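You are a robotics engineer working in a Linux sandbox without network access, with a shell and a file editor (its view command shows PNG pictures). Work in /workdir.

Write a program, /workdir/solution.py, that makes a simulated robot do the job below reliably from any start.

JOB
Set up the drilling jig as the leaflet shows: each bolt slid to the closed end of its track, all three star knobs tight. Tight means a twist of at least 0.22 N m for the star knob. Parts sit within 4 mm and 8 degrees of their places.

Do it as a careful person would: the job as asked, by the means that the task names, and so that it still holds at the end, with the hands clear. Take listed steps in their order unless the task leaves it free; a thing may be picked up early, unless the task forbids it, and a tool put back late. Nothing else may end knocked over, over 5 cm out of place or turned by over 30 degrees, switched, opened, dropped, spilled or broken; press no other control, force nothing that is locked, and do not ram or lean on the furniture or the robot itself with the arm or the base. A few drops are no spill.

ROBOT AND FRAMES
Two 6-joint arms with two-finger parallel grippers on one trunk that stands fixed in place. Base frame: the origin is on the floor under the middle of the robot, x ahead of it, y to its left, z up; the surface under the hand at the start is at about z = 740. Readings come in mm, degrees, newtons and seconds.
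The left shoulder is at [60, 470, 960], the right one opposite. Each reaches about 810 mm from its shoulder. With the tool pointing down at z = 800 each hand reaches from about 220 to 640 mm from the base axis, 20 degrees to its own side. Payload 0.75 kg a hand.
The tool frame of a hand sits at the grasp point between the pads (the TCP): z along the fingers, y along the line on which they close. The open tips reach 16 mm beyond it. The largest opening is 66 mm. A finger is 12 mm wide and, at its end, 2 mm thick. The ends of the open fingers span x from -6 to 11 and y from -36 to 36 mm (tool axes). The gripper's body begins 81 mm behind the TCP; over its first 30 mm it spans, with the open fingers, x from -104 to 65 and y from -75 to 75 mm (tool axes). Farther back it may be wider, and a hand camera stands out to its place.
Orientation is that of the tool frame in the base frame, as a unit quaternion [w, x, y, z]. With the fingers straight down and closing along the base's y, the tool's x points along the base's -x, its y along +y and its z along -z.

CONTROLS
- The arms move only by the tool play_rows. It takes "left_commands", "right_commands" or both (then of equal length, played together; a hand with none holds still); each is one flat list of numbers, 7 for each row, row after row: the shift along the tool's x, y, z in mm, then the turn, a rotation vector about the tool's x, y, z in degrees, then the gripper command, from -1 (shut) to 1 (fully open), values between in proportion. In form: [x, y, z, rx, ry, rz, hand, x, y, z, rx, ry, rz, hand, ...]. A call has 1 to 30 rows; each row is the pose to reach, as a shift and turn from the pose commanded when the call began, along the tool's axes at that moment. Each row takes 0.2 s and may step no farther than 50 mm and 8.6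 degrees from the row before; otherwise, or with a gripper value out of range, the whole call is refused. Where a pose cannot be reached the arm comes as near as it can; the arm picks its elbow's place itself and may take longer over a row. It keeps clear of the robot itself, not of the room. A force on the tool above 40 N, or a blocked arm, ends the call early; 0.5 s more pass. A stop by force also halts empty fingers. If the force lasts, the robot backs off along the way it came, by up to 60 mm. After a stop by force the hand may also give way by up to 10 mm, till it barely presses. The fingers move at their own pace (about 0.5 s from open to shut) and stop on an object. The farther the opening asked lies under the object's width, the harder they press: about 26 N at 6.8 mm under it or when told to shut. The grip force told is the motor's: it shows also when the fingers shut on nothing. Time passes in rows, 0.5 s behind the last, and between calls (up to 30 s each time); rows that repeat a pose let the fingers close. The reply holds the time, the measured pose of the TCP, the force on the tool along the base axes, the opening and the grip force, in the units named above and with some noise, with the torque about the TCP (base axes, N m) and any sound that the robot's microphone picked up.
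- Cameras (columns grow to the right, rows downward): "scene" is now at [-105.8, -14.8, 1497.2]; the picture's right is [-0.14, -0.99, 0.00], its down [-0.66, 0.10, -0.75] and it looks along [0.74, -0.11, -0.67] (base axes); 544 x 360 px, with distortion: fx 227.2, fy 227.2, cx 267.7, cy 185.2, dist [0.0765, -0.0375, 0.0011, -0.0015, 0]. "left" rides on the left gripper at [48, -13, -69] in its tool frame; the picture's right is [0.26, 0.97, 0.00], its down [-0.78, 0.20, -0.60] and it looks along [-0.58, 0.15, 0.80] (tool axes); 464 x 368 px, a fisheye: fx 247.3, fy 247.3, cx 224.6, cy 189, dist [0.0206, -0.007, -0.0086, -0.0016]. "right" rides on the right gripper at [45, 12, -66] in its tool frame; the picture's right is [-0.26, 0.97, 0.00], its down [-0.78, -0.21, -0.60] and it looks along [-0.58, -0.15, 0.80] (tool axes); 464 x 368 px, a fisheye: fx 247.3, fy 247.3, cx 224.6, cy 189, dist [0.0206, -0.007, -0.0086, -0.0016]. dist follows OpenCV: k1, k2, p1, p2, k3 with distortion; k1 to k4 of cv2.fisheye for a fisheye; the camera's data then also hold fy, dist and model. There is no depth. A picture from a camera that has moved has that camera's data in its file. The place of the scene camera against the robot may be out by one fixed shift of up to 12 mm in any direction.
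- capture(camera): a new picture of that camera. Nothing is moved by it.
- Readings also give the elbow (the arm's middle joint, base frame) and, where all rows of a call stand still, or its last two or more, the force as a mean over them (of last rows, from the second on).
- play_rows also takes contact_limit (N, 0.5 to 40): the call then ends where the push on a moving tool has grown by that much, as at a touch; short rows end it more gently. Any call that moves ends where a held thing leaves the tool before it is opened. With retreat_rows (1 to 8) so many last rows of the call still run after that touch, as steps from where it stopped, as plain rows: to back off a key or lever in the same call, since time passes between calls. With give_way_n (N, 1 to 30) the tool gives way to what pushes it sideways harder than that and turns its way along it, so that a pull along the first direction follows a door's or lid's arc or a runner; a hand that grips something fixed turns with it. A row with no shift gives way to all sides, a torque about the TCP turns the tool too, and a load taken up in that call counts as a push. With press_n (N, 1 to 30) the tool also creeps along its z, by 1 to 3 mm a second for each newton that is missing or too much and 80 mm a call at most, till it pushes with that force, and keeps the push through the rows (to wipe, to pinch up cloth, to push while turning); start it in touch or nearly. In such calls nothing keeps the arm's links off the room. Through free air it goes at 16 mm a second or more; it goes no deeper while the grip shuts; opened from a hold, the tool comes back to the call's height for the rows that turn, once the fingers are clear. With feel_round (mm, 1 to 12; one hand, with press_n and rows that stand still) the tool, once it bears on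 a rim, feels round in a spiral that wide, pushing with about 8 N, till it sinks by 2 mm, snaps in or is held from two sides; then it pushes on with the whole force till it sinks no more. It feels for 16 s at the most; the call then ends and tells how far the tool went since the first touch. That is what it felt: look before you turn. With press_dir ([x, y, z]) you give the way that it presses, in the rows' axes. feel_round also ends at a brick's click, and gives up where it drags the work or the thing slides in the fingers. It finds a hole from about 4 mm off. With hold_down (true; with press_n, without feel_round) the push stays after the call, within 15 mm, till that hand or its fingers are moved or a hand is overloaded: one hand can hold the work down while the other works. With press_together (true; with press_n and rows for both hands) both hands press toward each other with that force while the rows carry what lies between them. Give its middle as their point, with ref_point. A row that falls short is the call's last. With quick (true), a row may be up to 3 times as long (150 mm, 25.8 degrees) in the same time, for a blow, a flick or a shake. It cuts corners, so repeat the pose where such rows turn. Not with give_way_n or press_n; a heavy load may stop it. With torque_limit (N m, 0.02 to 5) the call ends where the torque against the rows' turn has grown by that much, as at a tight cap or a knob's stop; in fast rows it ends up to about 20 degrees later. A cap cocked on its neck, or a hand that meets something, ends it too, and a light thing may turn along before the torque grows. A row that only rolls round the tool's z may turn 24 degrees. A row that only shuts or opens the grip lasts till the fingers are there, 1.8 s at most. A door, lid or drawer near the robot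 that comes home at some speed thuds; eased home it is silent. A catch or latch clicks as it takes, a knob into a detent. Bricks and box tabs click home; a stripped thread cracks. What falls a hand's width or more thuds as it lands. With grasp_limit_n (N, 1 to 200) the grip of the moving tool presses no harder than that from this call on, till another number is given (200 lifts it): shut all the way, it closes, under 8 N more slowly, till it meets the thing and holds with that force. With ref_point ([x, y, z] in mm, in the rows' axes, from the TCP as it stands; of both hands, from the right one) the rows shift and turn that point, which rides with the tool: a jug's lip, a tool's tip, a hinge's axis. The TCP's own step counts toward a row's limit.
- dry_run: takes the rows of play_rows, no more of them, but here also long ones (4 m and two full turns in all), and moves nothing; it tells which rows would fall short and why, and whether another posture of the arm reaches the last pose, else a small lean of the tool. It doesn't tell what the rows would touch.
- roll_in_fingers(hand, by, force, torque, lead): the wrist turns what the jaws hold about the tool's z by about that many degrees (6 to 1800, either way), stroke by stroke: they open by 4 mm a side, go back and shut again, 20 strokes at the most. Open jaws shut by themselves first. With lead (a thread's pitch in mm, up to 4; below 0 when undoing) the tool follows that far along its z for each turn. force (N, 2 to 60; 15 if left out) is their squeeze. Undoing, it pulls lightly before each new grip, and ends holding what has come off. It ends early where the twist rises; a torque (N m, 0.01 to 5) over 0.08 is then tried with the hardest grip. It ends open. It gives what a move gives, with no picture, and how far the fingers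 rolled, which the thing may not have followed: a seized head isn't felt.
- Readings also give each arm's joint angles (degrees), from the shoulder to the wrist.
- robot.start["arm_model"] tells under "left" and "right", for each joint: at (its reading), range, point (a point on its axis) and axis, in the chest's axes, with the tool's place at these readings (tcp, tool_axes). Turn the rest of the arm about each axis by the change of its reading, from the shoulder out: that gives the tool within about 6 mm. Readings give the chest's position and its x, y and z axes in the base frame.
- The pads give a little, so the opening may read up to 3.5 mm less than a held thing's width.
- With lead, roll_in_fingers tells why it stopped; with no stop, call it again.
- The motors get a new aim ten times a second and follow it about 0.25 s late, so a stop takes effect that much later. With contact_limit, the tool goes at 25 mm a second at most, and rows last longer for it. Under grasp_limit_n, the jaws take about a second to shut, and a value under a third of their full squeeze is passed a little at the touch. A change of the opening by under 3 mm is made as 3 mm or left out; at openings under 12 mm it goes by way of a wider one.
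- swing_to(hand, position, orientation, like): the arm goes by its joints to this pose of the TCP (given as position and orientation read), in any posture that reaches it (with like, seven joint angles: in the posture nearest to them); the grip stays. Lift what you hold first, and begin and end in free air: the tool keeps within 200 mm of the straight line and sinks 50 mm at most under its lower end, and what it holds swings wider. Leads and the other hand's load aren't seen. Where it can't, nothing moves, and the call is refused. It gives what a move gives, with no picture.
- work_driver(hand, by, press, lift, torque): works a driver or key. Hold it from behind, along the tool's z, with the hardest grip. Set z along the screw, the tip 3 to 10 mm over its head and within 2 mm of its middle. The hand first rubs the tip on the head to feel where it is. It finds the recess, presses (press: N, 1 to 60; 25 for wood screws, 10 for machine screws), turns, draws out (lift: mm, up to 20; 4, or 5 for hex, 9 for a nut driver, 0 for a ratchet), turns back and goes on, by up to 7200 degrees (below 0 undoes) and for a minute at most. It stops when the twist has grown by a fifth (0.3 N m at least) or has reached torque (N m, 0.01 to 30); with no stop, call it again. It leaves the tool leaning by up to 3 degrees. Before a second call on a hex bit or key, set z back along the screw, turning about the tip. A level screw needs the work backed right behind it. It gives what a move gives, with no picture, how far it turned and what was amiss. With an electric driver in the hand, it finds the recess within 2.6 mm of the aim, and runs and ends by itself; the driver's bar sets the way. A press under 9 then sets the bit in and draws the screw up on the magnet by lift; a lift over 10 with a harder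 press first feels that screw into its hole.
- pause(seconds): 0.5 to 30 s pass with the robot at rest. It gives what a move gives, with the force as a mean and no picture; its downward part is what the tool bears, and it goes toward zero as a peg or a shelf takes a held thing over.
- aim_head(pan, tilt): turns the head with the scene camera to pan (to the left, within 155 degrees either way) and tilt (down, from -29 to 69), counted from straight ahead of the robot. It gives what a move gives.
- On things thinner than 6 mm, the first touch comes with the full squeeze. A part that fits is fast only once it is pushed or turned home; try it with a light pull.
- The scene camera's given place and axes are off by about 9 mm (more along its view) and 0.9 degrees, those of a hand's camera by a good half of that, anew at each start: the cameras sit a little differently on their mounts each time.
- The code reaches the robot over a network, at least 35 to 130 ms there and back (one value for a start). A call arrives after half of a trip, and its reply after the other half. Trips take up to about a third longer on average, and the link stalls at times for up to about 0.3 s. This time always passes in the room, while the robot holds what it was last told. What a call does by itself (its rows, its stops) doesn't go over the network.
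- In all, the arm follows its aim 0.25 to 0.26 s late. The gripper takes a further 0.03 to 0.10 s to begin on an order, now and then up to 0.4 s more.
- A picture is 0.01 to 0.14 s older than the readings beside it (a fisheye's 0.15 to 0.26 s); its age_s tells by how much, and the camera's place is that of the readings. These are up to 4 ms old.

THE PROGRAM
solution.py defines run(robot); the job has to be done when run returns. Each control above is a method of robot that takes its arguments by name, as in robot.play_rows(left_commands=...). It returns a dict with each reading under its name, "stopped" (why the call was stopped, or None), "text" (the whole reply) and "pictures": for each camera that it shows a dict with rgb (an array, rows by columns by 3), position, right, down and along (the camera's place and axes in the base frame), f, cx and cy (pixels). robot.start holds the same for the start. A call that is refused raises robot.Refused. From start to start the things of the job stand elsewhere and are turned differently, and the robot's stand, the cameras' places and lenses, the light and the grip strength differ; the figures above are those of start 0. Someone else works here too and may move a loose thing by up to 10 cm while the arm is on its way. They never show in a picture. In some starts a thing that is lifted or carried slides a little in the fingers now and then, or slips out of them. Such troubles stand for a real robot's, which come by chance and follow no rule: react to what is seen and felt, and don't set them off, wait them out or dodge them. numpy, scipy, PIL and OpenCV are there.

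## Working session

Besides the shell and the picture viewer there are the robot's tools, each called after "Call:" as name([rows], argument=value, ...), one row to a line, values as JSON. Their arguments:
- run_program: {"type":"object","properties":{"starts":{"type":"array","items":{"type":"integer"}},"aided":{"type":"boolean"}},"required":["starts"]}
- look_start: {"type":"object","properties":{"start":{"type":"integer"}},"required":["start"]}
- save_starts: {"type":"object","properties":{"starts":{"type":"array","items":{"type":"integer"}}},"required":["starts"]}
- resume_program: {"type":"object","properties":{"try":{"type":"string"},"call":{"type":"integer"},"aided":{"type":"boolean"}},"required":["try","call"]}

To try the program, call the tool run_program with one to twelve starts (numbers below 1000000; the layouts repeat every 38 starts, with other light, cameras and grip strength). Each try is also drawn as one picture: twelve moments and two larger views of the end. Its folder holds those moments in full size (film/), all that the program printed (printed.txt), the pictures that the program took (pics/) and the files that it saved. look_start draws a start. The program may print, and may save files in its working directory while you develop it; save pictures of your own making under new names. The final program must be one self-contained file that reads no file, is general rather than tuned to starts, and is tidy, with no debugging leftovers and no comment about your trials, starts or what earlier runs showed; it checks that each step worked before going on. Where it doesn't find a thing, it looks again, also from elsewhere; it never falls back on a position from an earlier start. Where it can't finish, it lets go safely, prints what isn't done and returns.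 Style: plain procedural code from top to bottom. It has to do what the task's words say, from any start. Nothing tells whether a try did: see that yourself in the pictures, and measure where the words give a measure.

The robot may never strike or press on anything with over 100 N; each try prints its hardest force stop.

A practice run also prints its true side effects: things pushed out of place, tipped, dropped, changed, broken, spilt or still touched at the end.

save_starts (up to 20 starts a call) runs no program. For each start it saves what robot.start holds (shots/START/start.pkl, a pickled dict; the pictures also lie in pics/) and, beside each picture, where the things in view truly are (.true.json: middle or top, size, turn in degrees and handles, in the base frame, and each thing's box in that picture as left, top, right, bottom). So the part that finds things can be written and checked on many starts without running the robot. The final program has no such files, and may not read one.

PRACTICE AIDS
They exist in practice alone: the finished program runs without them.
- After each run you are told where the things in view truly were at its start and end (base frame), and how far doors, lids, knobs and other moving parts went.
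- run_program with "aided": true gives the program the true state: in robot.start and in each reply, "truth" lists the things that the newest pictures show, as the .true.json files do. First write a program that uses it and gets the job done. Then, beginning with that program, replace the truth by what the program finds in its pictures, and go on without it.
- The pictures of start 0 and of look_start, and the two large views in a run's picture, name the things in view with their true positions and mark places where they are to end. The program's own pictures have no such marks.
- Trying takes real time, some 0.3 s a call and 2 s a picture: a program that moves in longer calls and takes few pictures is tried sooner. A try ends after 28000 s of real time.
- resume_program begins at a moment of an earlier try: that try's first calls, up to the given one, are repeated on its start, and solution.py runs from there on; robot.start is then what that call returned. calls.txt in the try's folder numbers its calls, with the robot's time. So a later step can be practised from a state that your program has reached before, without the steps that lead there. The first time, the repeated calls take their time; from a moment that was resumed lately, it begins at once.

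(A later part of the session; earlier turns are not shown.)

```bash
cd /workdir && cat src/g_plan.py src/h_handling.py src/i_base.py
```

```text
# ---------------------------------------------------------------- planning

REGRASP, HOPELESS = 4.0, 40.0


def terrain(heights):
    """A height map widened to suit the fine, coarser and coarsest points of the gripper's outline."""
    return np.array([widen(heights, radius) for radius in (3, 8, 24)])


def clearance(land, poses, points, coarseness):
    """How high the lowest of some points that ride with each pose stays over the land."""
    world = apply(poses, points)
    index = cells(world)
    return (world[..., 2] - land[coarseness.astype(int), index[..., 0], index[..., 1]]).min(-1)


def spread_for(width):
    """How far to open the fingers around a part."""
    return np.minimum(width + 20, FULL_WIDTH)


def tool_costs(arm, tools, openings, land=None):
    """How awkward some tool poses are, in reach, in lean and in room for the gripper."""
    lean = 180 - tilt(tools)
    cost, upright = np.full(lean.shape, np.inf), (lean < 56) & (np.abs(tools[..., 2, 1]) < 0.4)
    cost[upright] = strain(arm, tools[upright])
    cost += (lean / 45) ** 2 + 8 * tools[..., 2, 1] ** 2
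    if land is not None:
        good = np.isfinite(cost)
        openings = np.minimum(np.broadcast_to(openings, cost.shape)[good], FULL_WIDTH)
        room = clearance(land, tools[good], gripper_points(openings), GRIPPER[:, 4])
        cost[good] += np.where(room < -8, np.inf, np.maximum(-room - 1, 0))
    return cost


def grip_costs(arm, kind, poses, land=None, play=20.0):
    """The cost of each grip (last axis) on each twin (last but one) of a part at some poses."""
    kind = KINDS[kind]
    tools = poses[..., None, None, :, :] @ kind['twins'][:, None] @ kind['grips']
    return tool_costs(arm, tools, kind['widths'] + play, land) + kind['costs']


def poor_view(tools, side):
    """The cost of a hand's camera standing elsewhere than on one side of the tool; a longer vector counts more."""
    return norm(side) - unit(tools[..., :2, 0]) @ side[:2]


def fitting_costs(arm, step, base, land=None):
    """The cost of each grip on each twin for fitting a part to the base at one pose or at many."""
    kind = KINDS[step['kind']]
    cost = grip_costs(arm, step['kind'], base[..., None, :, :] @ step['way'], land, 8.0).max(-3)
    cost += ((180 - tilt(kind['grips'])) / (12 if step['kind'] == 'bolt' else 35)) ** 2
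    cost += poor_view(step['seat'] @ kind['twins'][:, None] @ kind['grips'], step['camera'])
    return cost + np.where(kind['costs'] > 0, np.inf, 0)


def pushing_costs(arm, step, base, length, land=None):
    """The cost of each way to push a bolt the last length of its track, with the base at one pose or at many."""
    tools = np.array([step['seat'] @ shift(y=-y) for y in np.linspace(length, 0, 2 if land is None else 5)])[:, None] @ PUSHES
    cost = tool_costs(arm, base[..., None, None, :, :] @ tools, PUSH_OPENING, land).max(-2)
    return cost + poor_view(tools[-1], 0.5 * unit(spot(step['seat'])[:2] * np.abs(step['seat'][:2, 0]))) + 2 * PUSHES[:, 0, 1] ** 2


def staging_spots(cell, part):
    """Some level, open places on which a part can be set down: for each arm, and where both come near."""
    heights = height_map(cell, others(cell, part))
    points = lattice(np.arange(cell['edge'] + 45, 600, 10), span(500, 10), [0])
    points[:, 2] = height_at(heights, points)
    level = height_at(widen(heights, 32) + widen(-heights, 28), points) < 0.2
    level &= (points[:, 2] < TABLE + BASE_TOP + 1) & (points[:, 2] != TABLE + BASE_TOP - POCKET_DEPTH)
    points = points[level]
    clutter = sum(np.minimum(height_at(widen(heights, radius), points) - points[:, 2], 40) for radius in (50, 90))
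    left, right = (norm((points - shoulder(side))[:, :2], axis=1) for side in SIDES)
    away = norm(points - centre(part), axis=1) + norm(points - spot(cell['base']), axis=1)
    spots = []
    for cost in (np.abs(left - 440) + 0.4 * away, np.abs(right - 440) + 0.4 * away,
                 np.maximum(left + 40, right) * 3, np.maximum(left, right + 40) * 3):
        cost = cost + 1.5 * clutter
        for _ in range(2 * bool(len(points))):
            spots.append(points[cost.argmin()])
            cost[norm(points - spots[-1], axis=1) < 45] = np.inf
    return np.unique(np.reshape(spots, (-1, 3)), axis=0)


def plan(cell, step, part):
    """The first move on the cheapest way to get a part into a hand that can fit it.

    The move names the arm, the twin and grip to take, and where to set the part down; None there means to fit it.
    """
    kind, arms = part['kind'], [cell[side] for side in SIDES]
    land = terrain(height_map(cell, others(cell, part)))
    taking = np.array([grip_costs(arm, kind, part['pose'], land) for arm in arms])
    taking += 2 * np.bincount(part.get('missed', []), minlength=taking.shape[2])
    fitting = np.array([fitting_costs(arm, step, cell['base'], land).min(0) for arm in arms])
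    onward, stages = fitting, []
    if kind != 'fence' and (taking.min(1) + fitting).min() > REGRASP:
        ways, extra = resting(kind, 20)
        stages = np.concatenate([shift(*point) @ ways for point in staging_spots(cell, part)] + [ways[:0]])
        holding = np.array([grip_costs(arm, kind, stages, land).min(1) for arm in arms])
        for _ in range(3):
            left_to_do = REGRASP + np.resize(extra, len(stages)) + (holding + onward[:, None]).min((0, 2))
            laying = holding + left_to_do[:, None]
            onward = np.minimum(fitting, laying.min(1, initial=np.inf))
    total = taking + onward[:, None]
    a, twin, grip = np.unravel_index(total.argmin(), total.shape)
    stage = None if fitting[a, grip] <= onward[a, grip] else stages[laying[a, :, grip].argmin()]
    return {'cost': total.min(), 'part': part, 'arm': arms[a], 'twin': twin, 'grip': grip, 'stage': stage}


def work_cost(cell, steps, bases):
    """How awkward the steps are with the base at some poses, counting parts that need handing over.

    The next step counts most, as the base can be moved again later.
    """
    total = 0
    for weight, step in zip(0.3 + 0.7 * 0.6 ** np.arange(len(steps)), steps):
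        costs = []
        for side in SIDES:
            cost = fitting_costs(cell[side], step, bases).min(-2)
            if step['kind'] == 'fence':
                cost += sum(grip_costs(cell[side], 'fence', part['pose'])[0] for part in others(cell) if part['kind'] == 'fence')
            elif (side == 'left') != (step['kind'] in ('bolt', 'knob')):
                cost += 1.5
            costs.append(cost.min(-1))
        cost = np.minimum(*costs)
        if step['kind'] == 'bolt':
            cost += np.minimum(*(pushing_costs(cell[side], step, bases, step['length']).min(-1) for side in SIDES))
            cost += np.clip((cell['edge'] + 40 - spot(bases @ step['way'][1])[..., 0]) / 20, 0, 2)
        total += weight * np.minimum(cost, HOPELESS if step is steps[0] else 12)
    return total


def crowding(heights, bases):
    """For the base at some poses: whether it would touch something, nearly touch it, or have a track's mouth blocked."""
    area, mouths = lattice(span(150, 12.5), span(100, 12.5), [0]), lattice([-TRACK_X, TRACK_X], [-115, -130], [0])
    return [height_at(widen(heights, margin), apply(bases, points)).max(-1) > TABLE + limit
            for points, margin, limit in ((area, 2, 1), (area, 12, 1), (mouths, 25, 12))]


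def better_place(cell, steps):
    """The nearby pose of the base that suits the steps best, its cost, and the cost of leaving the base alone."""
    here = np.array([*cell['base'][:2, 3], heading(cell['base'])])
    places = lattice(np.arange(cell['edge'] + 70, max(here[0], 480) + 1, 15), here[1] + span(120, 20), here[2] + span(60, 10))
    bases, halfway = (np.array([flat(*place) for place in column]) for column in (places, (places + here) / 2))
    loose = [part for part in cell['parts'] if part['state'] == 'loose' and not on_base(cell, part)]
    boards, heights = height_map(cell, [part for part in loose if part['kind'] == 'fence'], False), height_map(cell, loose, False)
    roomy, (_, shoves, blocked_mouth) = ~crowding(boards, bases)[1], crowding(heights, bases)
    effort = norm((places - here)[:, :2], axis=1) / 100 + np.abs(places - here)[:, 2] / 15
    effort += 4 * crowding(heights, halfway)[0] + 8 * shoves + np.maximum(cell['edge'] + 115 - places[:, 0], 0) / 25
    mouth_cost = 6 * (fitted(cell, 'fence') is None and steps[0]['kind'] != 'fence')
    effort += mouth_cost * blocked_mouth
    chosen = np.nonzero(roomy)[0]
    cost = np.concatenate([work_cost(cell, steps, bases[part]) for part in np.array_split(chosen, 1 + len(chosen) // 100)])
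    staying = work_cost(cell, steps, cell['base']) + mouth_cost * crowding(heights, cell['base'])[2]
    if not len(chosen):
        return cell['base'], staying, staying
    best = (cost + effort[chosen]).argmin()
    return bases[chosen[best]], cost[best] + effort[chosen[best]], staying


# ---------------------------------------------------------------- going, looking, taking and setting down

def make_room(cell, arm):
    for side in SIDES:
        if cell[side] is not arm:
            park(cell[side])


def go(cell, arm, goal, **options):
    """Travel to a pose, high enough for the gripper and its load to clear everything on the way."""
    make_room(cell, arm)
    points = gripper_points(max(arm['width'], arm['opening']))
    if arm['load']:
        points = np.r_[points, apply(inv(arm['grip']), KINDS[arm['load']['kind']]['at'][::4])]
    land = widen(height_map(cell, others(cell)), 24)[None]
    way = sweep_of(arm, tool(arm), goal)
    needed = way[:, 2, 3] - clearance(land, way, points, np.zeros(len(points)))
    travel(arm, goal, min(needed.max() + 18, TABLE + 230), **options)


def look_at(cell, point, distance, arm=None, unlike=None):
    """Take a view of a point with a free hand, from a direction unlike a given one; return the arm and the view."""
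    land, choices = terrain(height_map(cell, others(cell))), []
    for arm in [arm] if arm else [cell[side] for side in SIDES]:
        poses, cost = viewpoints(arm, point, distance, TABLE + 40)
        q, sight = joints_for(arm, poses), unit(spot(poses @ arm['mount']) - point)
        cost += np.abs(q[:, [3, 5]]).sum(1) / 120 + np.abs(q - arm['q']).max(1) / 200 + 3 * np.abs(sight[:, 2] - 0.9)
        cost += np.maximum(25 - clearance(land, poses, gripper_points(FULL_WIDTH), GRIPPER[:, 4]), 0)
        if unlike is not None:
            cost -= 4 * np.minimum(norm(sight - unit(unlike - point), axis=1), 0.6)
        choices += [(cost.min(), arm, poses[cost.argmin()])] if len(poses) else []
    if not choices or min(choice[0] for choice in choices) > 15:
        if distance > 300:
            raise Trouble('a place on the table cannot be looked at')
        return look_at(cell, point, distance + 45, None, unlike)
    _, arm, pose = min(choices, key=lambda choice: choice[0])
    arm['opening'] = FULL_WIDTH
    go(cell, arm, pose, rest=2)
    return arm, snap(arm)


def take_stock(cell):
    """Look over the table until every part is accounted for, first where one was last seen, and each time from other places."""
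    zones = [lattice([380, 500, 620], [240 * s, 410 * s], [TABLE + 10])[[0, 2, 4, 5, 3, 1]] for s in (1, -1)]
    zones += [lattice([350, 470, 590], [-80, 80], [TABLE + 10])[[1, 3, 5, 4, 2, 0]]]
    for near in cell['last seen'][-1:]:
        zones.sort(key=lambda zone: norm(zone.mean(0) - near))
        zones.insert(0, lattice(near[0] + span(50, 100), near[1] + span(50, 100), [TABLE + 10])[[0, 1, 3, 2]])
    aside = np.r_[circle(30, 5)[2 * cell['vain searches'] % 5], 0] * (cell['vain searches'] > 0)
    for zone in zones:
        if any(missing(cell, kind) for kind in COUNTS):
            gather(cell, [look_at(cell, point + aside, 235)[1] for point in zone])
    if any(missing(cell, kind) for kind in COUNTS):
        cell['vain searches'] += 1
        cell['false leads'].clear()


def move_base(cell, pose):
    """Note a new pose of the base, and so of all that is fitted to it or stands on it."""
    base = flat(*pose[:2, 3], heading(pose))
    for part in others(cell):
        if part['state'] == 'fitted' or on_base(cell, part):
            part['pose'] = base @ inv(cell['base']) @ part['pose']
    cell['base'] = base


def see_base(cell, view):
    """The pose of the base, and of the fence with it once that is on, as one close view has it."""
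    fence, spread, reaches = fitted(cell, 'fence'), [6, 6, 2.5, 0.8, 0.8, 3], (16, 12, 8, 5, 3, 2, 2)
    model, screens = FENCED_BASE if fence else BASE, screens_of(cell, fence)
    fits = [refine([view], model, cell['base'], spread, reaches, screens=screens)]
    fits += [refine([view], model, cell['base'] @ shift(y=y), spread, reaches[2:], screens=screens) for y in (-6, 0, 6)]
    fit = max(fits, key=lambda fit: fit['match'])
    for reach, step, angle in ((12, 2, 3), (48, 4, 24), (120, 6, 42)):
        if fit['match'] < 0.62:
            poses = [cell['base'] @ turn('z', yaw) for yaw in span(angle, step / 2)]
            wider = search([view], model, poses, lattice(span(reach, step), span(reach, step), [0]), step, spread, 6, reaches, screens)
            fit = wider if wider['match'] > fit['match'] + 0.04 else fit
    say(' base', gap(cell['base'], fit['pose']), fit['match']); overlay(view, 'base', fit['pose'])
    if fit['match'] < 0.45:
        raise Trouble('the base is not where it was')
    move_base(cell, fit['pose'])
    return fit['pose']


def nearest_twin(kind, pose, like):
    twins = pose @ KINDS[kind]['twins']
    return twins[(twins[:, :3, :3] * like[:3, :3]).sum((1, 2)).argmax()]


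def see_loose(cell, view, part):
    """Find a loose part again in a close view; where it lies square, hold the fit to that."""
    model = KINDS[part['kind']]
    seen = [weigh([view], part['kind'], part['pose']), recognise(cell, [view], part['kind'], centre(part), 12, part)]
    seen[0]['match'] += 0.03
    seen = max(seen, key=lambda fit: fit['match'])
    if seen['match'] < CONVINCING[part['kind']]:
        return False
    pose = nearest_twin(part['kind'], seen['pose'], part['pose'])
    ups = np.array([(way @ twin)[2, :3] for way, *_ in model['rests'] for twin in model['twins']]) @ pose[:3, :3].T
    up = ups[ups[:, 2].argmax()]
    if up[2] > np.cos(np.radians(5)):
        middle = spot(pose, *model['middle'])
        level = shift(*middle) @ nudge([0, 0, 0, *np.degrees(np.cross(up, UP))]) @ shift(*-middle) @ pose
        prior = belief(level, model['middle'], [4, 4, 2, 0.8, 0.8, 8])
        pose = refine([view], model, pose, prior, (4, 3, 2, 2), level)['pose']
    part.update(pose=pose, match=seen['match'])
    return True


def lose(cell, part):
    """Strike a part off the list, so that it is searched for."""
    cell['parts'] = [other for other in cell['parts'] if other is not part]
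    cell['last seen'].append(centre(part))


def take(cell, move):
    """Look at a part and grip it as planned; False if it lies so differently that the plan is void."""
    arm, part = move['arm'], move['part']
    model = KINDS[part['kind']]
    grip, width = model['twins'][move['twin']] @ model['grips'][move['grip']], model['widths'][move['grip']]
    planned = part['pose'] @ grip
    arm['opening'] = spread_for(width)
    go(cell, arm, reachable(arm, planned @ shift(z=-48)), rest=2)
    view = snap(arm)
    if not see_loose(cell, view, part):
        if not see_loose(cell, look_at(cell, centre(part), 190, arm, spot(view['eye']))[1], part):
            lose(cell, part)
            cell['false leads'].append(centre(part))
            raise Trouble(f"a {part['kind']} is not where it was")
        arm['opening'] = spread_for(width)
        go(cell, arm, reachable(arm, planned @ shift(z=-48)), rest=2)
    goal = part['pose'] @ grip
    change = gap(planned, goal)
    if norm(change[:3]) > 15 or norm(change[3:]) > 10:
        return False
    goal = reachable(arm, goal)
    glide(arm, goal @ shift(z=-22), rest=1)
    settle(arm, goal @ shift(z=-22), within=(1.5, 4))
    glide(arm, goal, step=6, rest=1, free=False)
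    set_fingers(arm, 0)
    if not width - 6 < arm['width'] < width + 5:
        let_go(arm, spread_for(width))
        part.setdefault('missed', []).append(move['grip'])
        return False
    x, _, z, _, pitch, _ = gap(part['pose'] @ grip, tool(arm))
    arm.update(load=part, hold=grip, grip=grip @ nudge([x, 0, z, 0, pitch, 0]), span=width, origin=part['pose'])
    part['state'] = 'held'
    glide(arm, reachable(arm, shift(z=25) @ tool(arm)), step=8, rest=1)
    return True


def holding(arm):
    return arm['width'] > arm['span'] - 6.5


def see_load(arm, view):
    """Check how the held part sits between the fingers."""
    part = arm['load']
    model, pose = KINDS[part['kind']], view['tool'] @ inv(arm['grip'])
    pad = spot(arm['grip'], PAD_X, 0, 10)
    prior = belief(pose, pad, [2, 0.6, 2, 1.2, 3, 5 if part['kind'] in ('bolt', 'knob') else 1.2], view['tool'])
    fit = refine([view], model, pose, prior, (10, 7, 5, 3, 2, 2))
    if fit['match'] < 0.5:
        poses = [view['tool'] @ shift(PAD_X, 0, 10) @ turn('y', angle) @ shift(-PAD_X, 0, -10) @ inv(arm['grip'])
                 for angle in span(24, 4)]
        shifts = lattice(span(9, 1.5), [0], span(9, 1.5)) @ view['tool'][:3, :3].T
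        slid = search([view], model, poses, shifts, 1.2, prior, 5, (7, 5, 3, 2, 2))
        fit = slid if slid['match'] > max(fit['match'] + 0.1, 0.45) else fit
    if not holding(arm):
        raise Trouble(f"the {part['kind']} has left the fingers")
    part['pose'] = fit['pose'] if fit['match'] > 0.2 else pose
    arm['grip'] = inv(part['pose']) @ view['tool']


def let_go(arm, opening, state='loose'):
    """Open the fingers and draw them straight up."""
    if arm['load']:
        arm['load'].update(pose=tool(arm) @ inv(arm['grip']), state=state)
        arm['load'] = None
    set_fingers(arm, opening)
    glide(arm, reachable(arm, shift(z=40) @ tool(arm)), step=8, rest=1)


def set_down(cell, arm, stage):
    """Lay the held part at a twin of a pose."""
    part = arm['load']
    twins = stage @ KINDS[part['kind']]['twins']
    tools = twins @ arm['grip']
    stage = twins[(np.minimum(strain(arm, tools), 99) + ((180 - tilt(tools)) / 15) ** 2).argmin()]
    go(cell, arm, reachable(arm, shift(z=22) @ stage @ arm['grip']), rest=2)
    see_load(arm, snap(arm))
    glide(arm, reachable(arm, shift(z=-7) @ stage @ arm['grip']), step=5, rest=2, free=False)
    let_go(arm, spread_for(arm['span']))
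    part['pose'] = shift(*(centre(part) - spot(stage, *KINDS[part['kind']]['middle']))[:2]) @ stage


def fetch(cell, step):
    """Get a part for a step into a hand that can fit it, setting it down and taking it anew as needed."""
    for _ in range(12):
        parts = [part for part in cell['parts'] if part['kind'] == step['kind'] and part['state'] == 'loose']
        move = min((plan(cell, step, part) for part in parts), key=lambda move: move['cost'], default={'cost': np.inf})
        if not np.isfinite(move['cost']):
            raise Trouble(f"no {step['kind']} can be brought to its place")
        if take(cell, move):
            if move['stage'] is None:
                return move['arm']
            set_down(cell, move['arm'], move['stage'])
    raise Trouble(f"the {step['kind']} could not be taken")


# ---------------------------------------------------------------- drawing the base within reach

def handles(cell):
    """Where the base can be pinched: beside a track with a finger in its slot, or in front of the empty pocket."""
    found = [grip for s in (-1, 1) for y in span(60, 20) - 15
             for grip in pinches((s * 129, y, BASE_TOP - 4), (90, 270), span(40, 10), 13, 55.5, 0.6)]
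    if not any(part['state'] == 'fitted' for part in cell['parts']):
        found += pinches((POCKET[0], -84, BASE_TOP - 4), (0, 180), span(30, 10), 12, 52)
    return tuple(map(np.array, zip(*found)))


def drag_base(cell, target):
    """Slide the base toward a pose, by the handle at which it has least tendency to swing."""
    grips, openings, extra = handles(cell)
    way = np.array([cell['base']] + between(cell['base'], target, 2))
    x, y, *_, spin = gap(cell['base'], target)
    levers, gyration = spot(grips)[:, :2], 95.0
    swing = gyration ** 2 * np.radians(spin) - (levers[:, 0] * y - levers[:, 1] * x)
    tools, land = way[:, None] @ grips, terrain(height_map(cell, others(cell), False))
    extra = extra + (swing / 5000) ** 2 + ((180 - tilt(tools[0])) / 35) ** 2
    extra += np.maximum(4 - clearance(land, tools, gripper_points(openings), GRIPPER[:, 4]).min(0), 0)
    costs = np.array([strain(cell[side], tools).max(0) + extra for side in SIDES])
    a, k = np.unravel_index(costs.argmin(), costs.shape)
    if costs[a, k] > HOPELESS:
        if np.hypot(x, y) + abs(spin) < 20:
            raise Trouble('the base cannot be drawn nearer')
        return drag_base(cell, way[1])
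    arm = cell[list(SIDES)[a]]
    arm['opening'] = openings[k]
    go(cell, arm, reachable(arm, tools[0, k] @ shift(z=-45)), rest=2)
    base = see_base(cell, snap(arm))
    if norm(gap(way[0], base)) > 15:
        return
    goal = base @ grips[k]
    poise(arm, shift(z=9) @ goal, (0, 0, 14))
    trim(arm, goal, (0, 0, 14), 1)
    ease(arm, -(offset(tool(arm), goal, (0, 0, 14))[2] + 2) * UP, rest=2)
    set_fingers(arm, 0)
    if arm['width'] > openings[k] - 25:
        count = 2 + int((np.hypot(x, y) + 3 * abs(spin)) / 7)
        drive(arm, joints_for(arm, shift(z=-2) @ np.array(between(base, target, count)) @ grips[k]), False, rest=2)
        move_base(cell, tool(arm) @ inv(grips[k]))
    let_go(arm, openings[k])
    see_base(cell, look_at(cell, spot(cell['base'], z=BASE_TOP), 200, arm)[1])
    swept = inv(np.array(between(base, cell['base'], 6)))
    for part in others(cell):
        beyond = np.abs(apply(swept @ part['pose'], KINDS[part['kind']]['corners'])[..., :2]) - [150, 100]
        if part['state'] == 'loose' and not on_base(cell, part) and beyond.max(-1).min() < -3:
            lose(cell, part)
    take_stock(cell)


def arrange_base(cell, steps):
    """Slide the base until the steps that remain, and above all the next one, are comfortably within reach."""
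    for attempt in range(6):
        if steps[0]['kind'] != 'insert' and work_cost(cell, steps[:1], cell['base']) < 3:
            break
        target, moving, staying = better_place(cell, steps)
        if staying < moving + 1 + attempt:
            break
        drag_base(cell, target)
```

```bash
cd /workdir && cat src/j_fitting.py src/k_steps.py
```

```text
# ---------------------------------------------------------------- fitting the parts

PECKS = [(0, 0, 0), (0, 0, 0), (1.6, 0, 0), (-1.6, 0, 0), (0, 1.6, 0), (0, -1.6, 0), (0, 0, 0.9), (0, 0, -0.9)]
WIGGLE = np.r_[np.c_[circle(3, 8), np.tile([1, 1, -1, -1], 2)], np.zeros((1, 3))]


def see_jig(cell, view):
    """The pose of the base as one close view has it, and as the fence and the stop imply it once they are on."""
    jig = dict.fromkeys(('base', 'fence', 'stop'), see_base(cell, view))
    fence, stop = fitted(cell, 'fence'), fitted(cell, 'stop')
    if fence:
        spread, reaches = [1.2, 1.5, 0.4, 0.2, 0.2, 0.7], (5, 3, 2, 2)
        jig['base'] = refine([view], BASE, jig['base'], spread, reaches, screens=screens_of(cell))['pose']
        fit = refine([view], KINDS['fence'], jig['fence'] @ SEATS['fence'], spread, reaches, screens=screens_of(cell, fence))
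        jig['fence'] = jig['stop'] = fit['pose'] @ inv(SEATS['fence'])
        say('   fence', gap(jig['base'] @ SEATS['fence'], fit['pose']), fit['match']); overlay(view, 'fence', fit['pose'])
    if stop:
        fit = refine([view], KINDS['stop'], jig['fence'] @ SEATS['stop'], [3, 1, 0.8, 0.5, 0.5, 2], (10, 7, 5, 3, 2, 2),
                     screens=screens_of(cell, stop))
        if fit['match'] > 0.3:
            jig['stop'] = fit['pose'] @ inv(SEATS['stop'])
        say('   stop', gap(jig['fence'] @ SEATS['stop'], fit['pose']), fit['match']); overlay(view, 'stop', fit['pose'])
    return jig


def best_way(cell, arm, step):
    """The way of a step, with the held part turned to the twin that suits the arm and its camera best."""
    ways = step['way'] @ KINDS[step['kind']]['twins'][:, None]
    tools = cell['base'] @ ways @ arm['grip']
    cost = tool_costs(arm, tools, arm['span'] + 8, terrain(height_map(cell, others(cell)))).max(1)
    if not np.isfinite(cost.min()):
        raise Trouble(f"{step['name']} cannot be fitted as it is held")
    return ways[(cost + 2 * poor_view(ways[:, 0] @ arm['grip'], step['camera'])).argmin()]


def sight(cell, arm, step):
    """Look at the held part and the jig together; return the jig's pose as what bears the part implies it."""
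    view = snap(arm)
    see_load(arm, view)
    return see_jig(cell, view)[step['on']]


def sink(arm, goal, point, height):
    """Lower the held part to a height over the goal, with a wiggle where it is held up; tell whether it got there."""
    wiggles = 0
    for _ in range(14):
        off = offset(tool(arm), goal, point)
        say('  sink', off, pressing(arm, point))
        if off[2] < height:
            return True
        if pressing(arm, point) < 3.5:
            trim(arm, goal, point, int(height < 0 < off[2]))
            ease(arm, -2.5 * UP)
        elif wiggles < 2:
            swivel(arm, point, WIGGLE)
            wiggles += 1
        else:
            break
    return False


def thread_on(cell, arm, step):
    """Lower the held part until it has passed the rim of its pocket or the tip of its bolt; return the tool's pose at the seat."""
    seat = best_way(cell, arm, step)[-1]
    go(cell, arm, cell['base'] @ shift(z=step['rim'] + 22) @ seat @ arm['grip'], rest=2)
    jig, middle = sight(cell, arm, step), spot(seat, *step['point'])
    for x, y, yaw in PECKS:
        rim = shift(*middle + 0.5 * step['toward']) @ flat(x, y, yaw, step['rim']) @ shift(*-middle) @ seat
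        poise(arm, jig @ shift(z=4.5) @ rim @ arm['grip'], spot(inv(arm['grip']), *step['point']))
        jig = sight(cell, arm, step)
        goal, point = jig @ rim @ arm['grip'], spot(inv(arm['grip']), *step['point'])
        say(' hover', x, y, yaw, offset(tool(arm), goal, point))
        if norm(offset(tool(arm), goal, point)[:2]) < 3.5:
            trim(arm, goal, point)
            if sink(arm, goal, point, -4.5):
                return jig @ shift(*1.5 * step['toward']) @ seat @ arm['grip'], point
        ease(arm, (8 + pressing(arm, point)) * UP)
    raise Trouble(f"{step['name']} does not go on")


def lay_in(cell, arm, step):
    """Lower the insert into its pocket, or the fence or the stop over the bolts."""
    goal, point = thread_on(cell, arm, step)
    for height in (12, 0):
        if offset(aimed(arm), goal, point)[2] > height:
            trim(arm, goal, point, 1)
            ease(arm, (height - 1.5 - offset(aimed(arm), goal, point)[2]) * UP)
    sink(arm, goal, point, 2.2)
    step['part'] = arm['load']
    let_go(arm, arm['span'] + 10, 'fitted')
    step['part']['pose'] = nearest_twin(step['kind'], cell['base'] @ step['seat'], step['part']['pose'])


def see_fitted(cell, view, part, guesses, shifts, spread):
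    """Find a fitted part among some guessed poses and shifts."""
    fit = search([view], KINDS[part['kind']], guesses, shifts, 1.2, spread, 4, (8, 6, 4, 3, 2, 2), screens_of(cell, part))
    overlay(view, part['kind'], fit['pose'])
    return fit


def give_up_on(cell, step, fit, reason):
    """Take a part that is not in its place for a loose or a lost one, so that the step is begun anew."""
    if fit['match'] > 0.5:
        step['part'].update(pose=fit['pose'], state='loose')
    else:
        lose(cell, step['part'])
    step['part'] = None
    raise Trouble(f"{step['name']} {reason}")


def check_seat(cell, step):
    """See that a part lies flat on its seat."""
    view = look_at(cell, centre(step['part']), 190)[1]
    seat = see_jig(cell, view)[step['on']] @ step['seat']
    fit = see_fitted(cell, view, step['part'], [seat], np.zeros((1, 3)), [3, 3, 3, 3, 3, 3])
    off = gap(seat, fit['pose'])
    say(' seat', off, fit['match'])
    if fit['match'] < 0.25 or abs(off[2]) > 3.5 or norm(off[3:5]) > 5 or norm(off[:2]) > 9:
        give_up_on(cell, step, fit, 'does not lie on its seat')


# ---------------------------------------------------------------- the bolts

NOSE, LIGHT_GRIP = shift(y=11), 2.5
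SHAKE = np.array([[1 / 3, 0.8, 2], [2 / 3, 0, -2], [1, -0.8, 2], [1, 0, -2], [1, 0, 0]])


def see_standing(cell, arm, guess, reach, angle):
    """Find a bolt that stands on the base, within some reach and angle of a guess."""
    view = snap(arm)
    base = see_base(cell, view)
    pose = base @ flat(*spot(inv(base) @ guess, z=20)[:2], heading(inv(base) @ guess), BASE_TOP)
    poses = [pose @ turn('z', yaw) for yaw in span(angle, angle / 5)]
    fit = search([view], KINDS['bolt'], poses, lattice(span(reach, 1), span(reach, 1), [0]), 1.2,
                 [2, 2, 0.1, 1, 0.5, angle / 2], 4, (6, 4, 3, 2, 2))
    say(' stood', gap(pose, fit['pose']), fit['match'], 'w', arm['width']); overlay(view, 'bolt', fit['pose'])
    return fit['pose'] if fit['match'] > 0.25 else pose


def stand_up(cell, arm, step):
    """Stand the held bolt on the base and grip it anew: it is then upright, its head has been seen, and the base tells its height."""
    stand, bolt = step['way'][0], arm['load']
    go(cell, arm, shift(z=18) @ cell['base'] @ stand @ arm['grip'], rest=2)
    view = snap(arm)
    see_load(arm, view)
    goal = see_base(cell, view) @ stand @ arm['grip']
    glide(arm, shift(z=4) @ goal, step=6, rest=1)
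    lower(arm, goal, spot(inv(arm['grip'])), -7)
    bolt.update(pose=tool(arm) @ inv(arm['grip']), state='loose')
    arm['load'] = None
    set_fingers(arm, 44)
    bolt['pose'] = see_standing(cell, arm, bolt['pose'], 4, 25)
    glide(arm, bolt['pose'] @ arm['hold'], step=4, rest=1)
    trim(arm, bolt['pose'] @ arm['hold'], (PAD_X, 0, 10), 2)
    set_fingers(arm, 0)
    if not holding(arm):
        raise Trouble('the bolt has fallen over')
    arm['load'], bolt['state'] = bolt, 'held'
    bolt['pose'] = see_standing(cell, arm, bolt['pose'], 2, 1)
    arm['grip'] = inv(bolt['pose']) @ tool(arm)


def nose_at(gate, pose, arm):
    """How far the front of the held bolt's head is beside, inside and above a track's mouth, and how it is turned."""
    return gap(gate, pose @ inv(arm['grip']) @ NOSE)[[0, 1, 2, 5]]


def jog(arm, gate, way, side, ahead, yaw):
    """Move the lightly held bolt a little along the mouth's axes, by the arm and by the wrist, and shake it."""
    moves = SHAKE[:, :1] * [side, ahead, yaw] + np.insert(SHAKE[:, 1:], 1, 0, 1)
    feed(arm, spot(inv(arm['grip']) @ NOSE), gate[:3, :3] @ way, moves @ turn('z', heading(gate))[:3, :3].T, grasp_limit_n=LIGHT_GRIP)


def feed_in(arm, gate, until):
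    """Lean the head on the end of its track, too lightly to shift the base, let it down until it slips in, and follow it."""
    depth, halts, log = -99, 0, []
    while halts < 4 and len(log) < 24:
        before = depth
        _, depth, height, _ = nose_at(gate, tool(arm), arm)
        side, lead, _, yaw = nose_at(gate, slack(arm), arm) - [0, depth, 0, 0]
        log.append('%.1f/%.1f(%.1f)' % (depth, height, lead))
        if depth > until:
            break
        held_up = depth < before + 0.8
        descend = held_up and depth < 10 and height > (-2 if depth < 6.5 else 0.5)
        halts = halts + 1 if depth < before + 0.3 and not descend else 0
        if depth < 10:
            jog(arm, gate, [0, 0, -0.6 * descend], -0.7 * side, 3 - lead, -yaw)
        else:
            jog(arm, gate, [0, np.clip(5 - lead, 0, 5), -np.clip(height, -1, 1) / 2], -0.7 * side, 0, -yaw)
    say(' FEED', *log, 'w', arm['width'])


def back_out(arm, gate):
    for _ in range(10):
        depth = nose_at(gate, tool(arm), arm)[1]
        side, aim, _, yaw = nose_at(gate, slack(arm), arm)
        if depth < -3:
            break
        jog(arm, gate, [0, -np.clip(6 + aim - depth, 0, 6), 0], -0.7 * side, 0, -yaw)


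def enter_track(cell, arm, step):
    """Slip a bolt's head into the open end of its track."""
    twin, mouth = inv(step['way'][0]) @ best_way(cell, arm, step)[0], step['way'][-1] @ NOSE
    arm.update(grip=twin @ arm['grip'], hold=twin @ arm['hold'])
    for _ in range(5):
        stand_up(cell, arm, step)
        gate, carry = cell['base'] @ mouth, turn('x', -1.5) @ inv(NOSE) @ arm['grip']
        point = spot(inv(carry))
        go(cell, arm, gate @ shift(0, -4, 19) @ carry)
        poise(arm, gate @ shift(0, -4, 8) @ carry, point)
        gate = see_jig(cell, snap(arm))[step['on']] @ mouth
        trim(arm, gate @ shift(y=-2) @ carry, point)
        lower(arm, gate @ carry, point, 3.2)
        trim(arm, gate @ shift(y=0.5) @ carry, point, 1)
        try:
            depth = 0
            for _ in range(4):
                feed_in(arm, gate, 9.5 if depth < 7 else 26)
                gate = see_jig(cell, snap(arm))[step['on']] @ mouth
                _, depth, height, _ = nose_at(gate, tool(arm), arm)
                say(' NOSE', nose_at(gate, tool(arm), arm))
                if depth > 20 or (depth < 7 and height < -1.7):
                    break
        except Trouble:
            back_out(arm, gate)
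            raise
        if depth > 14 and abs(height) < 5:
            step['part'] = arm['load']
            let_go(arm, 24, 'fitted')
            step['part']['pose'] = cell['base'] @ step['way'][-1] @ shift(y=depth)
            return
        back_out(arm, gate)
    raise Trouble(f"{step['name']} does not enter its track")


def find_in_track(cell, arm, step):
    """See how far a bolt in its track is from the closed end, looking from elsewhere too if it does not show at once."""
    seat, bolt, view = step['seat'], step['part'], snap(arm)
    guess, track = spot(inv(cell['base'] @ seat) @ bolt['pose'])[1], np.arange(2, 8 - step['length'], -3)
    for next_look in (guess, track[-1], track.mean(), None):
        jig = see_jig(cell, view)[step['on']]
        screens = screens_of(cell, bolt) + [planes @ inv(cell['base']) for planes in BASE['solids']]
        for places, needed in ((track[np.abs(track - guess) < 10], 0.22), (track, 0.38)):
            fit = max((refine([view], KINDS['bolt'], jig @ seat @ shift(y=y), [0.7, 2, 0.7, 2.5, 1, 1], (5, 3, 2, 2), screens=screens)
                       for y in places), key=lambda fit: fit['across y'])
            say(' in track', gap(jig @ seat, fit['pose']), fit['across y']); overlay(view, 'bolt', fit['pose'])
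            if fit['across y'] > needed:
                y = spot(inv(jig @ seat) @ fit['pose'])[1]
                bolt['pose'] = cell['base'] @ seat @ shift(y=y)
                return -y
        if next_look is not None:
            view = look_at(cell, spot(cell['base'] @ seat, 0, next_look, 20), 170, arm, spot(view['eye']))[1]
    give_up_on(cell, step, {'match': 0}, 'is not in its track')


def push_home(cell, step):
    """Push a bolt along its track, low on its shank and with the inside of one finger, so that it cannot bind."""
    seat, bolt = step['seat'], step['part']
    left = norm(spot(bolt['pose']) - spot(cell['base'] @ seat))
    land = terrain(height_map(cell, others(cell, bolt)))
    costs = np.array([pushing_costs(cell[side], step, cell['base'], left + 8, land) for side in SIDES])
    costs += [[0.5 * (norm(spot(tool(cell[side])) - spot(bolt['pose'])) > 150)] for side in SIDES]
    a, k = np.unravel_index(costs.argmin(), costs.shape)
    say('push', a, costs.min(), 180 - tilt(PUSHES[k]))
    if not np.isfinite(costs[a, k]):
        raise Trouble(f"{step['name']} cannot be reached")
    arm = cell[list(SIDES)[a]]

    def at(to_go, height=0):
        return jig @ seat @ shift(0, -to_go, height) @ PUSHES[k]

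    for attempt in range(5):
        jig, arm['opening'] = cell['base'], PUSH_OPENING
        go(cell, arm, at(left + 10, 38), rest=2)
        left = find_in_track(cell, arm, step)
        if left < 1.2 + 0.35 * attempt:
            return
        jig, arm['opening'] = cell['base'], PUSH_OPENING
        if norm(spot(tool(arm)) - spot(at(left + 10, 38))) > 15:
            go(cell, arm, at(left + 10, 38), rest=2)
            jig = see_jig(cell, snap(arm))[step['on']]
        poise(arm, at(left + 9, 0.5), (0, 0, 16))
        for to_go in np.linspace(left, 4, 2 + int(left / 45)):
            glide(arm, at(to_go), step=7, rest=1)
        jig = see_jig(cell, snap(arm))[step['on']]
        for to_go in (0, -2, -3):
            trim(arm, at(to_go), (0, 0, 16), 1)
        glide(arm, at(8, 2), step=8)
        bolt['pose'], left = cell['base'] @ seat, 0
    raise Trouble(f"{step['name']} does not reach the end of its track")


# ---------------------------------------------------------------- the knobs

ROLL_LIMIT, TWIST, KNOB_OPENING = 166.0, 0.33, 56.0
KNOB_HOLD = shift(z=KNOB_HEIGHT + 1) @ DOWN


def start_knob(cell, arm, step):
    """Set a knob on its bolt and, pressing lightly, turn it as far as the wrist goes, so that the thread takes."""
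    goal, point = thread_on(cell, arm, step)
    ease(arm, -np.clip(offset(aimed(arm), goal, point)[2] - 4.5, 0, 4) * UP)
    say(' pressing', offset(tool(arm), goal, point), pressing(arm, point), arm['q'][5])
    roll(arm, ROLL_LIMIT)
    step['part'] = arm['load']
    step['part'].update(pose=tool(arm) @ inv(arm['grip']), state='fitted')
    arm['load'] = None
    set_fingers(arm, KNOB_OPENING)


def see_knob(cell, view, step, reach):
    """Look for a knob on its bolt, within some reach of the track's end; return the fit, the seat and the height over it."""
    jig = see_jig(cell, view)
    seat = jig[step['on']] @ step['seat']
    guesses = [seat @ shift(z=z) @ turn('z', yaw) for z in (0, 3.5, 7) for yaw in range(0, 60, 6)]
    shifts = np.outer(np.arange(0, -reach, -2), seat[:3, :3] @ step['toward'])
    fit = see_fitted(cell, view, step['part'], guesses, shifts, belief(seat, (0, 0, 30), [2, 2, 3, 1.5, 1.5, 8]))
    off = gap(seat, fit['pose'])
    say(' knob', off, fit['match'], gap(jig[step['track']] @ step['seat'], fit['pose'])[:2])
    fit['on bolt'] = fit['match'] > 0.3 and abs(np.cross(off[:3], step['toward'])[2]) < 6 and off[2] < 11
    if fit['on bolt']:
        step['part']['pose'] = fit['pose']
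    return fit, jig[step['track']] @ step['seat'], off[2]


def face_jig(cell, arm):
    """Turn the hand so that its camera looks toward the middle of the jig."""
    turns = np.arange(-ROLL_LIMIT, ROLL_LIMIT, 10)
    tools = inv(cell['base']) @ tool(arm) @ np.array([turn('z', angle - arm['q'][5]) for angle in turns])
    roll(arm, turns[(turns / 1000 - tools[:, :2, 0] @ unit(tools[0, :2, 3])).argmin()])


def return_to_knob(cell, step):
    """See whether a knob sits on its bolt, and bring an open hand over it."""
    eye = None
    for second_look in (False, True):
        view = look_at(cell, spot(cell['base'] @ step['seat'], z=25), 170, None, eye)[1]
        fit, eye = see_knob(cell, view, step, 40)[0], spot(view['eye'])
        if fit['on bolt']:
            break
        if second_look:
            give_up_on(cell, step, fit, 'is not on its bolt')
    holds = flat(*spot(fit['pose'])[:2], 0, spot(step['seat'])[2] + TABLE) @ KINDS['knob']['twins'] @ KNOB_HOLD
    arm = min((cell[side] for side in SIDES), key=lambda arm: strain(arm, holds).min())
    if not np.isfinite(strain(arm, holds).min()):
        raise Trouble(f"{step['name']} cannot be reached")
    arm['opening'] = KNOB_OPENING
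    go(cell, arm, shift(z=25) @ holds[strain(arm, holds).argmin()], rest=2)
    return arm


def tighten(cell, step):
    """Turn a knob stroke by stroke until it is tight, drawing its bolt toward the closed end all the while."""
    knob = step['part']
    arm = min((cell[side] for side in SIDES), key=lambda arm: norm(spot(tool(arm)) - centre(knob)))
    if norm(spot(tool(arm)) - spot(knob['pose'] @ KNOB_HOLD)) > 15:
        arm = return_to_knob(cell, step)
    tight, idle, loosened, toward = False, [], 0, cell['base'][:3, :3] @ step['toward']
    for _ in range(20):
        face_jig(cell, arm)
        fit, seat, height = see_knob(cell, snap(arm), step, 7 + norm((spot(knob['pose']) - spot(cell['base'] @ step['seat']))[:2]))
        if not fit['on bolt']:
            raise Trouble(f"{step['name']} is not seen under the hand")
        to_go = (spot(seat) - spot(knob['pose'])) @ toward
        if tight and height < 3 and to_go < 2.2 + 0.6 * loosened:
            let_go(arm, KNOB_OPENING)
            return
        axis = spot(knob['pose'], z=30) + np.clip(to_go + 0.7, 0.7, 3.5) * toward
        holds = flat(*axis[:2], heading(knob['pose']), seat[2, 3] + 1) @ KINDS['knob']['twins'] @ KNOB_HOLD
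        angles = joints_for(arm, holds)[:, 5]
        first = (np.where(np.abs(angles) < ROLL_LIMIT, angles if tight else -angles, -999)).argmax()
        idle.append(abs(roll(arm, angles[first])))
        if norm(offset(tool(arm), holds[first], (0, 0, 8)) * [1, 1, 1, 2, 2, 0]) > 4:
            glide(arm, holds[first], step=6, rest=1)
        trim(arm, holds[first], (0, 0, 8), 2)
        say('  hold', offset(tool(arm), holds[first], (0, 0, 8)), 'to go', to_go, 'idle', idle[-1])
        set_fingers(arm, 0)
        if arm['width'] < 30:
            raise Trouble(f"{step['name']} is not between the fingers")
        if tight:
            roll(arm, angles[first] - 150)
            tight, loosened = False, loosened + 1
        else:
            twist = roll(arm, ROLL_LIMIT - 25, torque_limit=0.18) - np.median(idle)
            say('  stroke', arm['q'][5], twist, arm['width'])
            for _ in range(7 * bool(arm['reply']['stopped'])):
                twist = roll(arm, min(arm['aim'][5] + 6, ROLL_LIMIT + 4), rest=2) - np.median(idle)
                say('  twist', arm['q'][5], twist, arm['width'])
                if not 0.1 < twist < TWIST + 0.05:
                    break
            tight = twist > TWIST
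        set_fingers(arm, KNOB_OPENING)
    raise Trouble(f"{step['name']} does not get tight")


# ---------------------------------------------------------------- the leaflet's steps

def steps_of_leaflet():
    """The steps in their order.

    Each has a name, a kind of part, what bears that part, a routine that places it and one that finishes and checks it.
    In the base's frame it has the part's seat, the poses through which the hand takes the part, the direction
    toward the closed end of the track concerned, and the side of the hand from which its camera sees the jig best.
    A part from above meets a rim or a bolt's tip at some height over its seat.
    """
    def step(name, kind, on, routines, seat, way, toward, camera, **more):
        return dict(more, name=name, kind=kind, on=on, place=routines[0], finish=routines[1], seat=seat, way=np.array(way),
                    toward=np.r_[toward, 0.0], camera=np.array(camera), part=None, done=False)

    def laid(name, kind, on, seat, toward, camera, rim, point=(0, 0, 0)):
        return step(name, kind, on, (lay_in, check_seat), seat, [shift(z=rim + 15) @ seat, seat], toward, camera, rim=rim, point=point)

    def bolt(name, on, seat, length, stand, camera):
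        way = [flat(*stand, heading(seat), BASE_TOP), seat @ shift(y=-length - 10), seat @ shift(y=-length)]
        return step(name, 'bolt', on, (enter_track, push_home), seat, way, seat[:2, 1], camera, length=length)

    def knob(name, on, track, seat, toward):
        return step(name, 'knob', on, (start_knob, tighten), seat, [shift(z=29) @ seat, seat], toward,
                    (0.6 * np.sign(seat[0, 3]), 0), rim=14, point=(0, 0, 0), track=track)

    sides = (('first', -TRACK_X), ('second', TRACK_X))
    return [laid('the insert', 'insert', 'base', shift(*POCKET, BASE_TOP - POCKET_DEPTH), (0, 0), (0, -0.3), 10),
            *[bolt(f'the {name} bolt', 'base', shift(x, BOLT_Y, BASE_TOP - TRACK_DEPTH), BOLT_Y + 111, (1.28 * x, -72), (x / 100, 0))
              for name, x in sides],
            laid('the fence', 'fence', 'base', SEATS['fence'], (0, 1), (0, 0), 32, (0, FENCE_HOLE, 0)),
            *[knob(f'the {name} knob', 'fence', 'base', shift(x, BOLT_Y, BASE_TOP + FLANGE_TOP), (0, 1)) for name, x in sides],
            bolt('the third bolt', 'fence', SEATS['stop'] @ shift(z=-TRACK_DEPTH) @ turn('z', 90), 161 - THIRD_BOLT_X, (129, -35), (0, 1)),
            laid('the stop', 'stop', 'fence', SEATS['stop'], (-1, -1), (-0.4, 0), 32),
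            knob('the third knob', 'stop', 'fence', SEATS['stop'] @ shift(z=STOP_PLATE), (-1, 0))]
```

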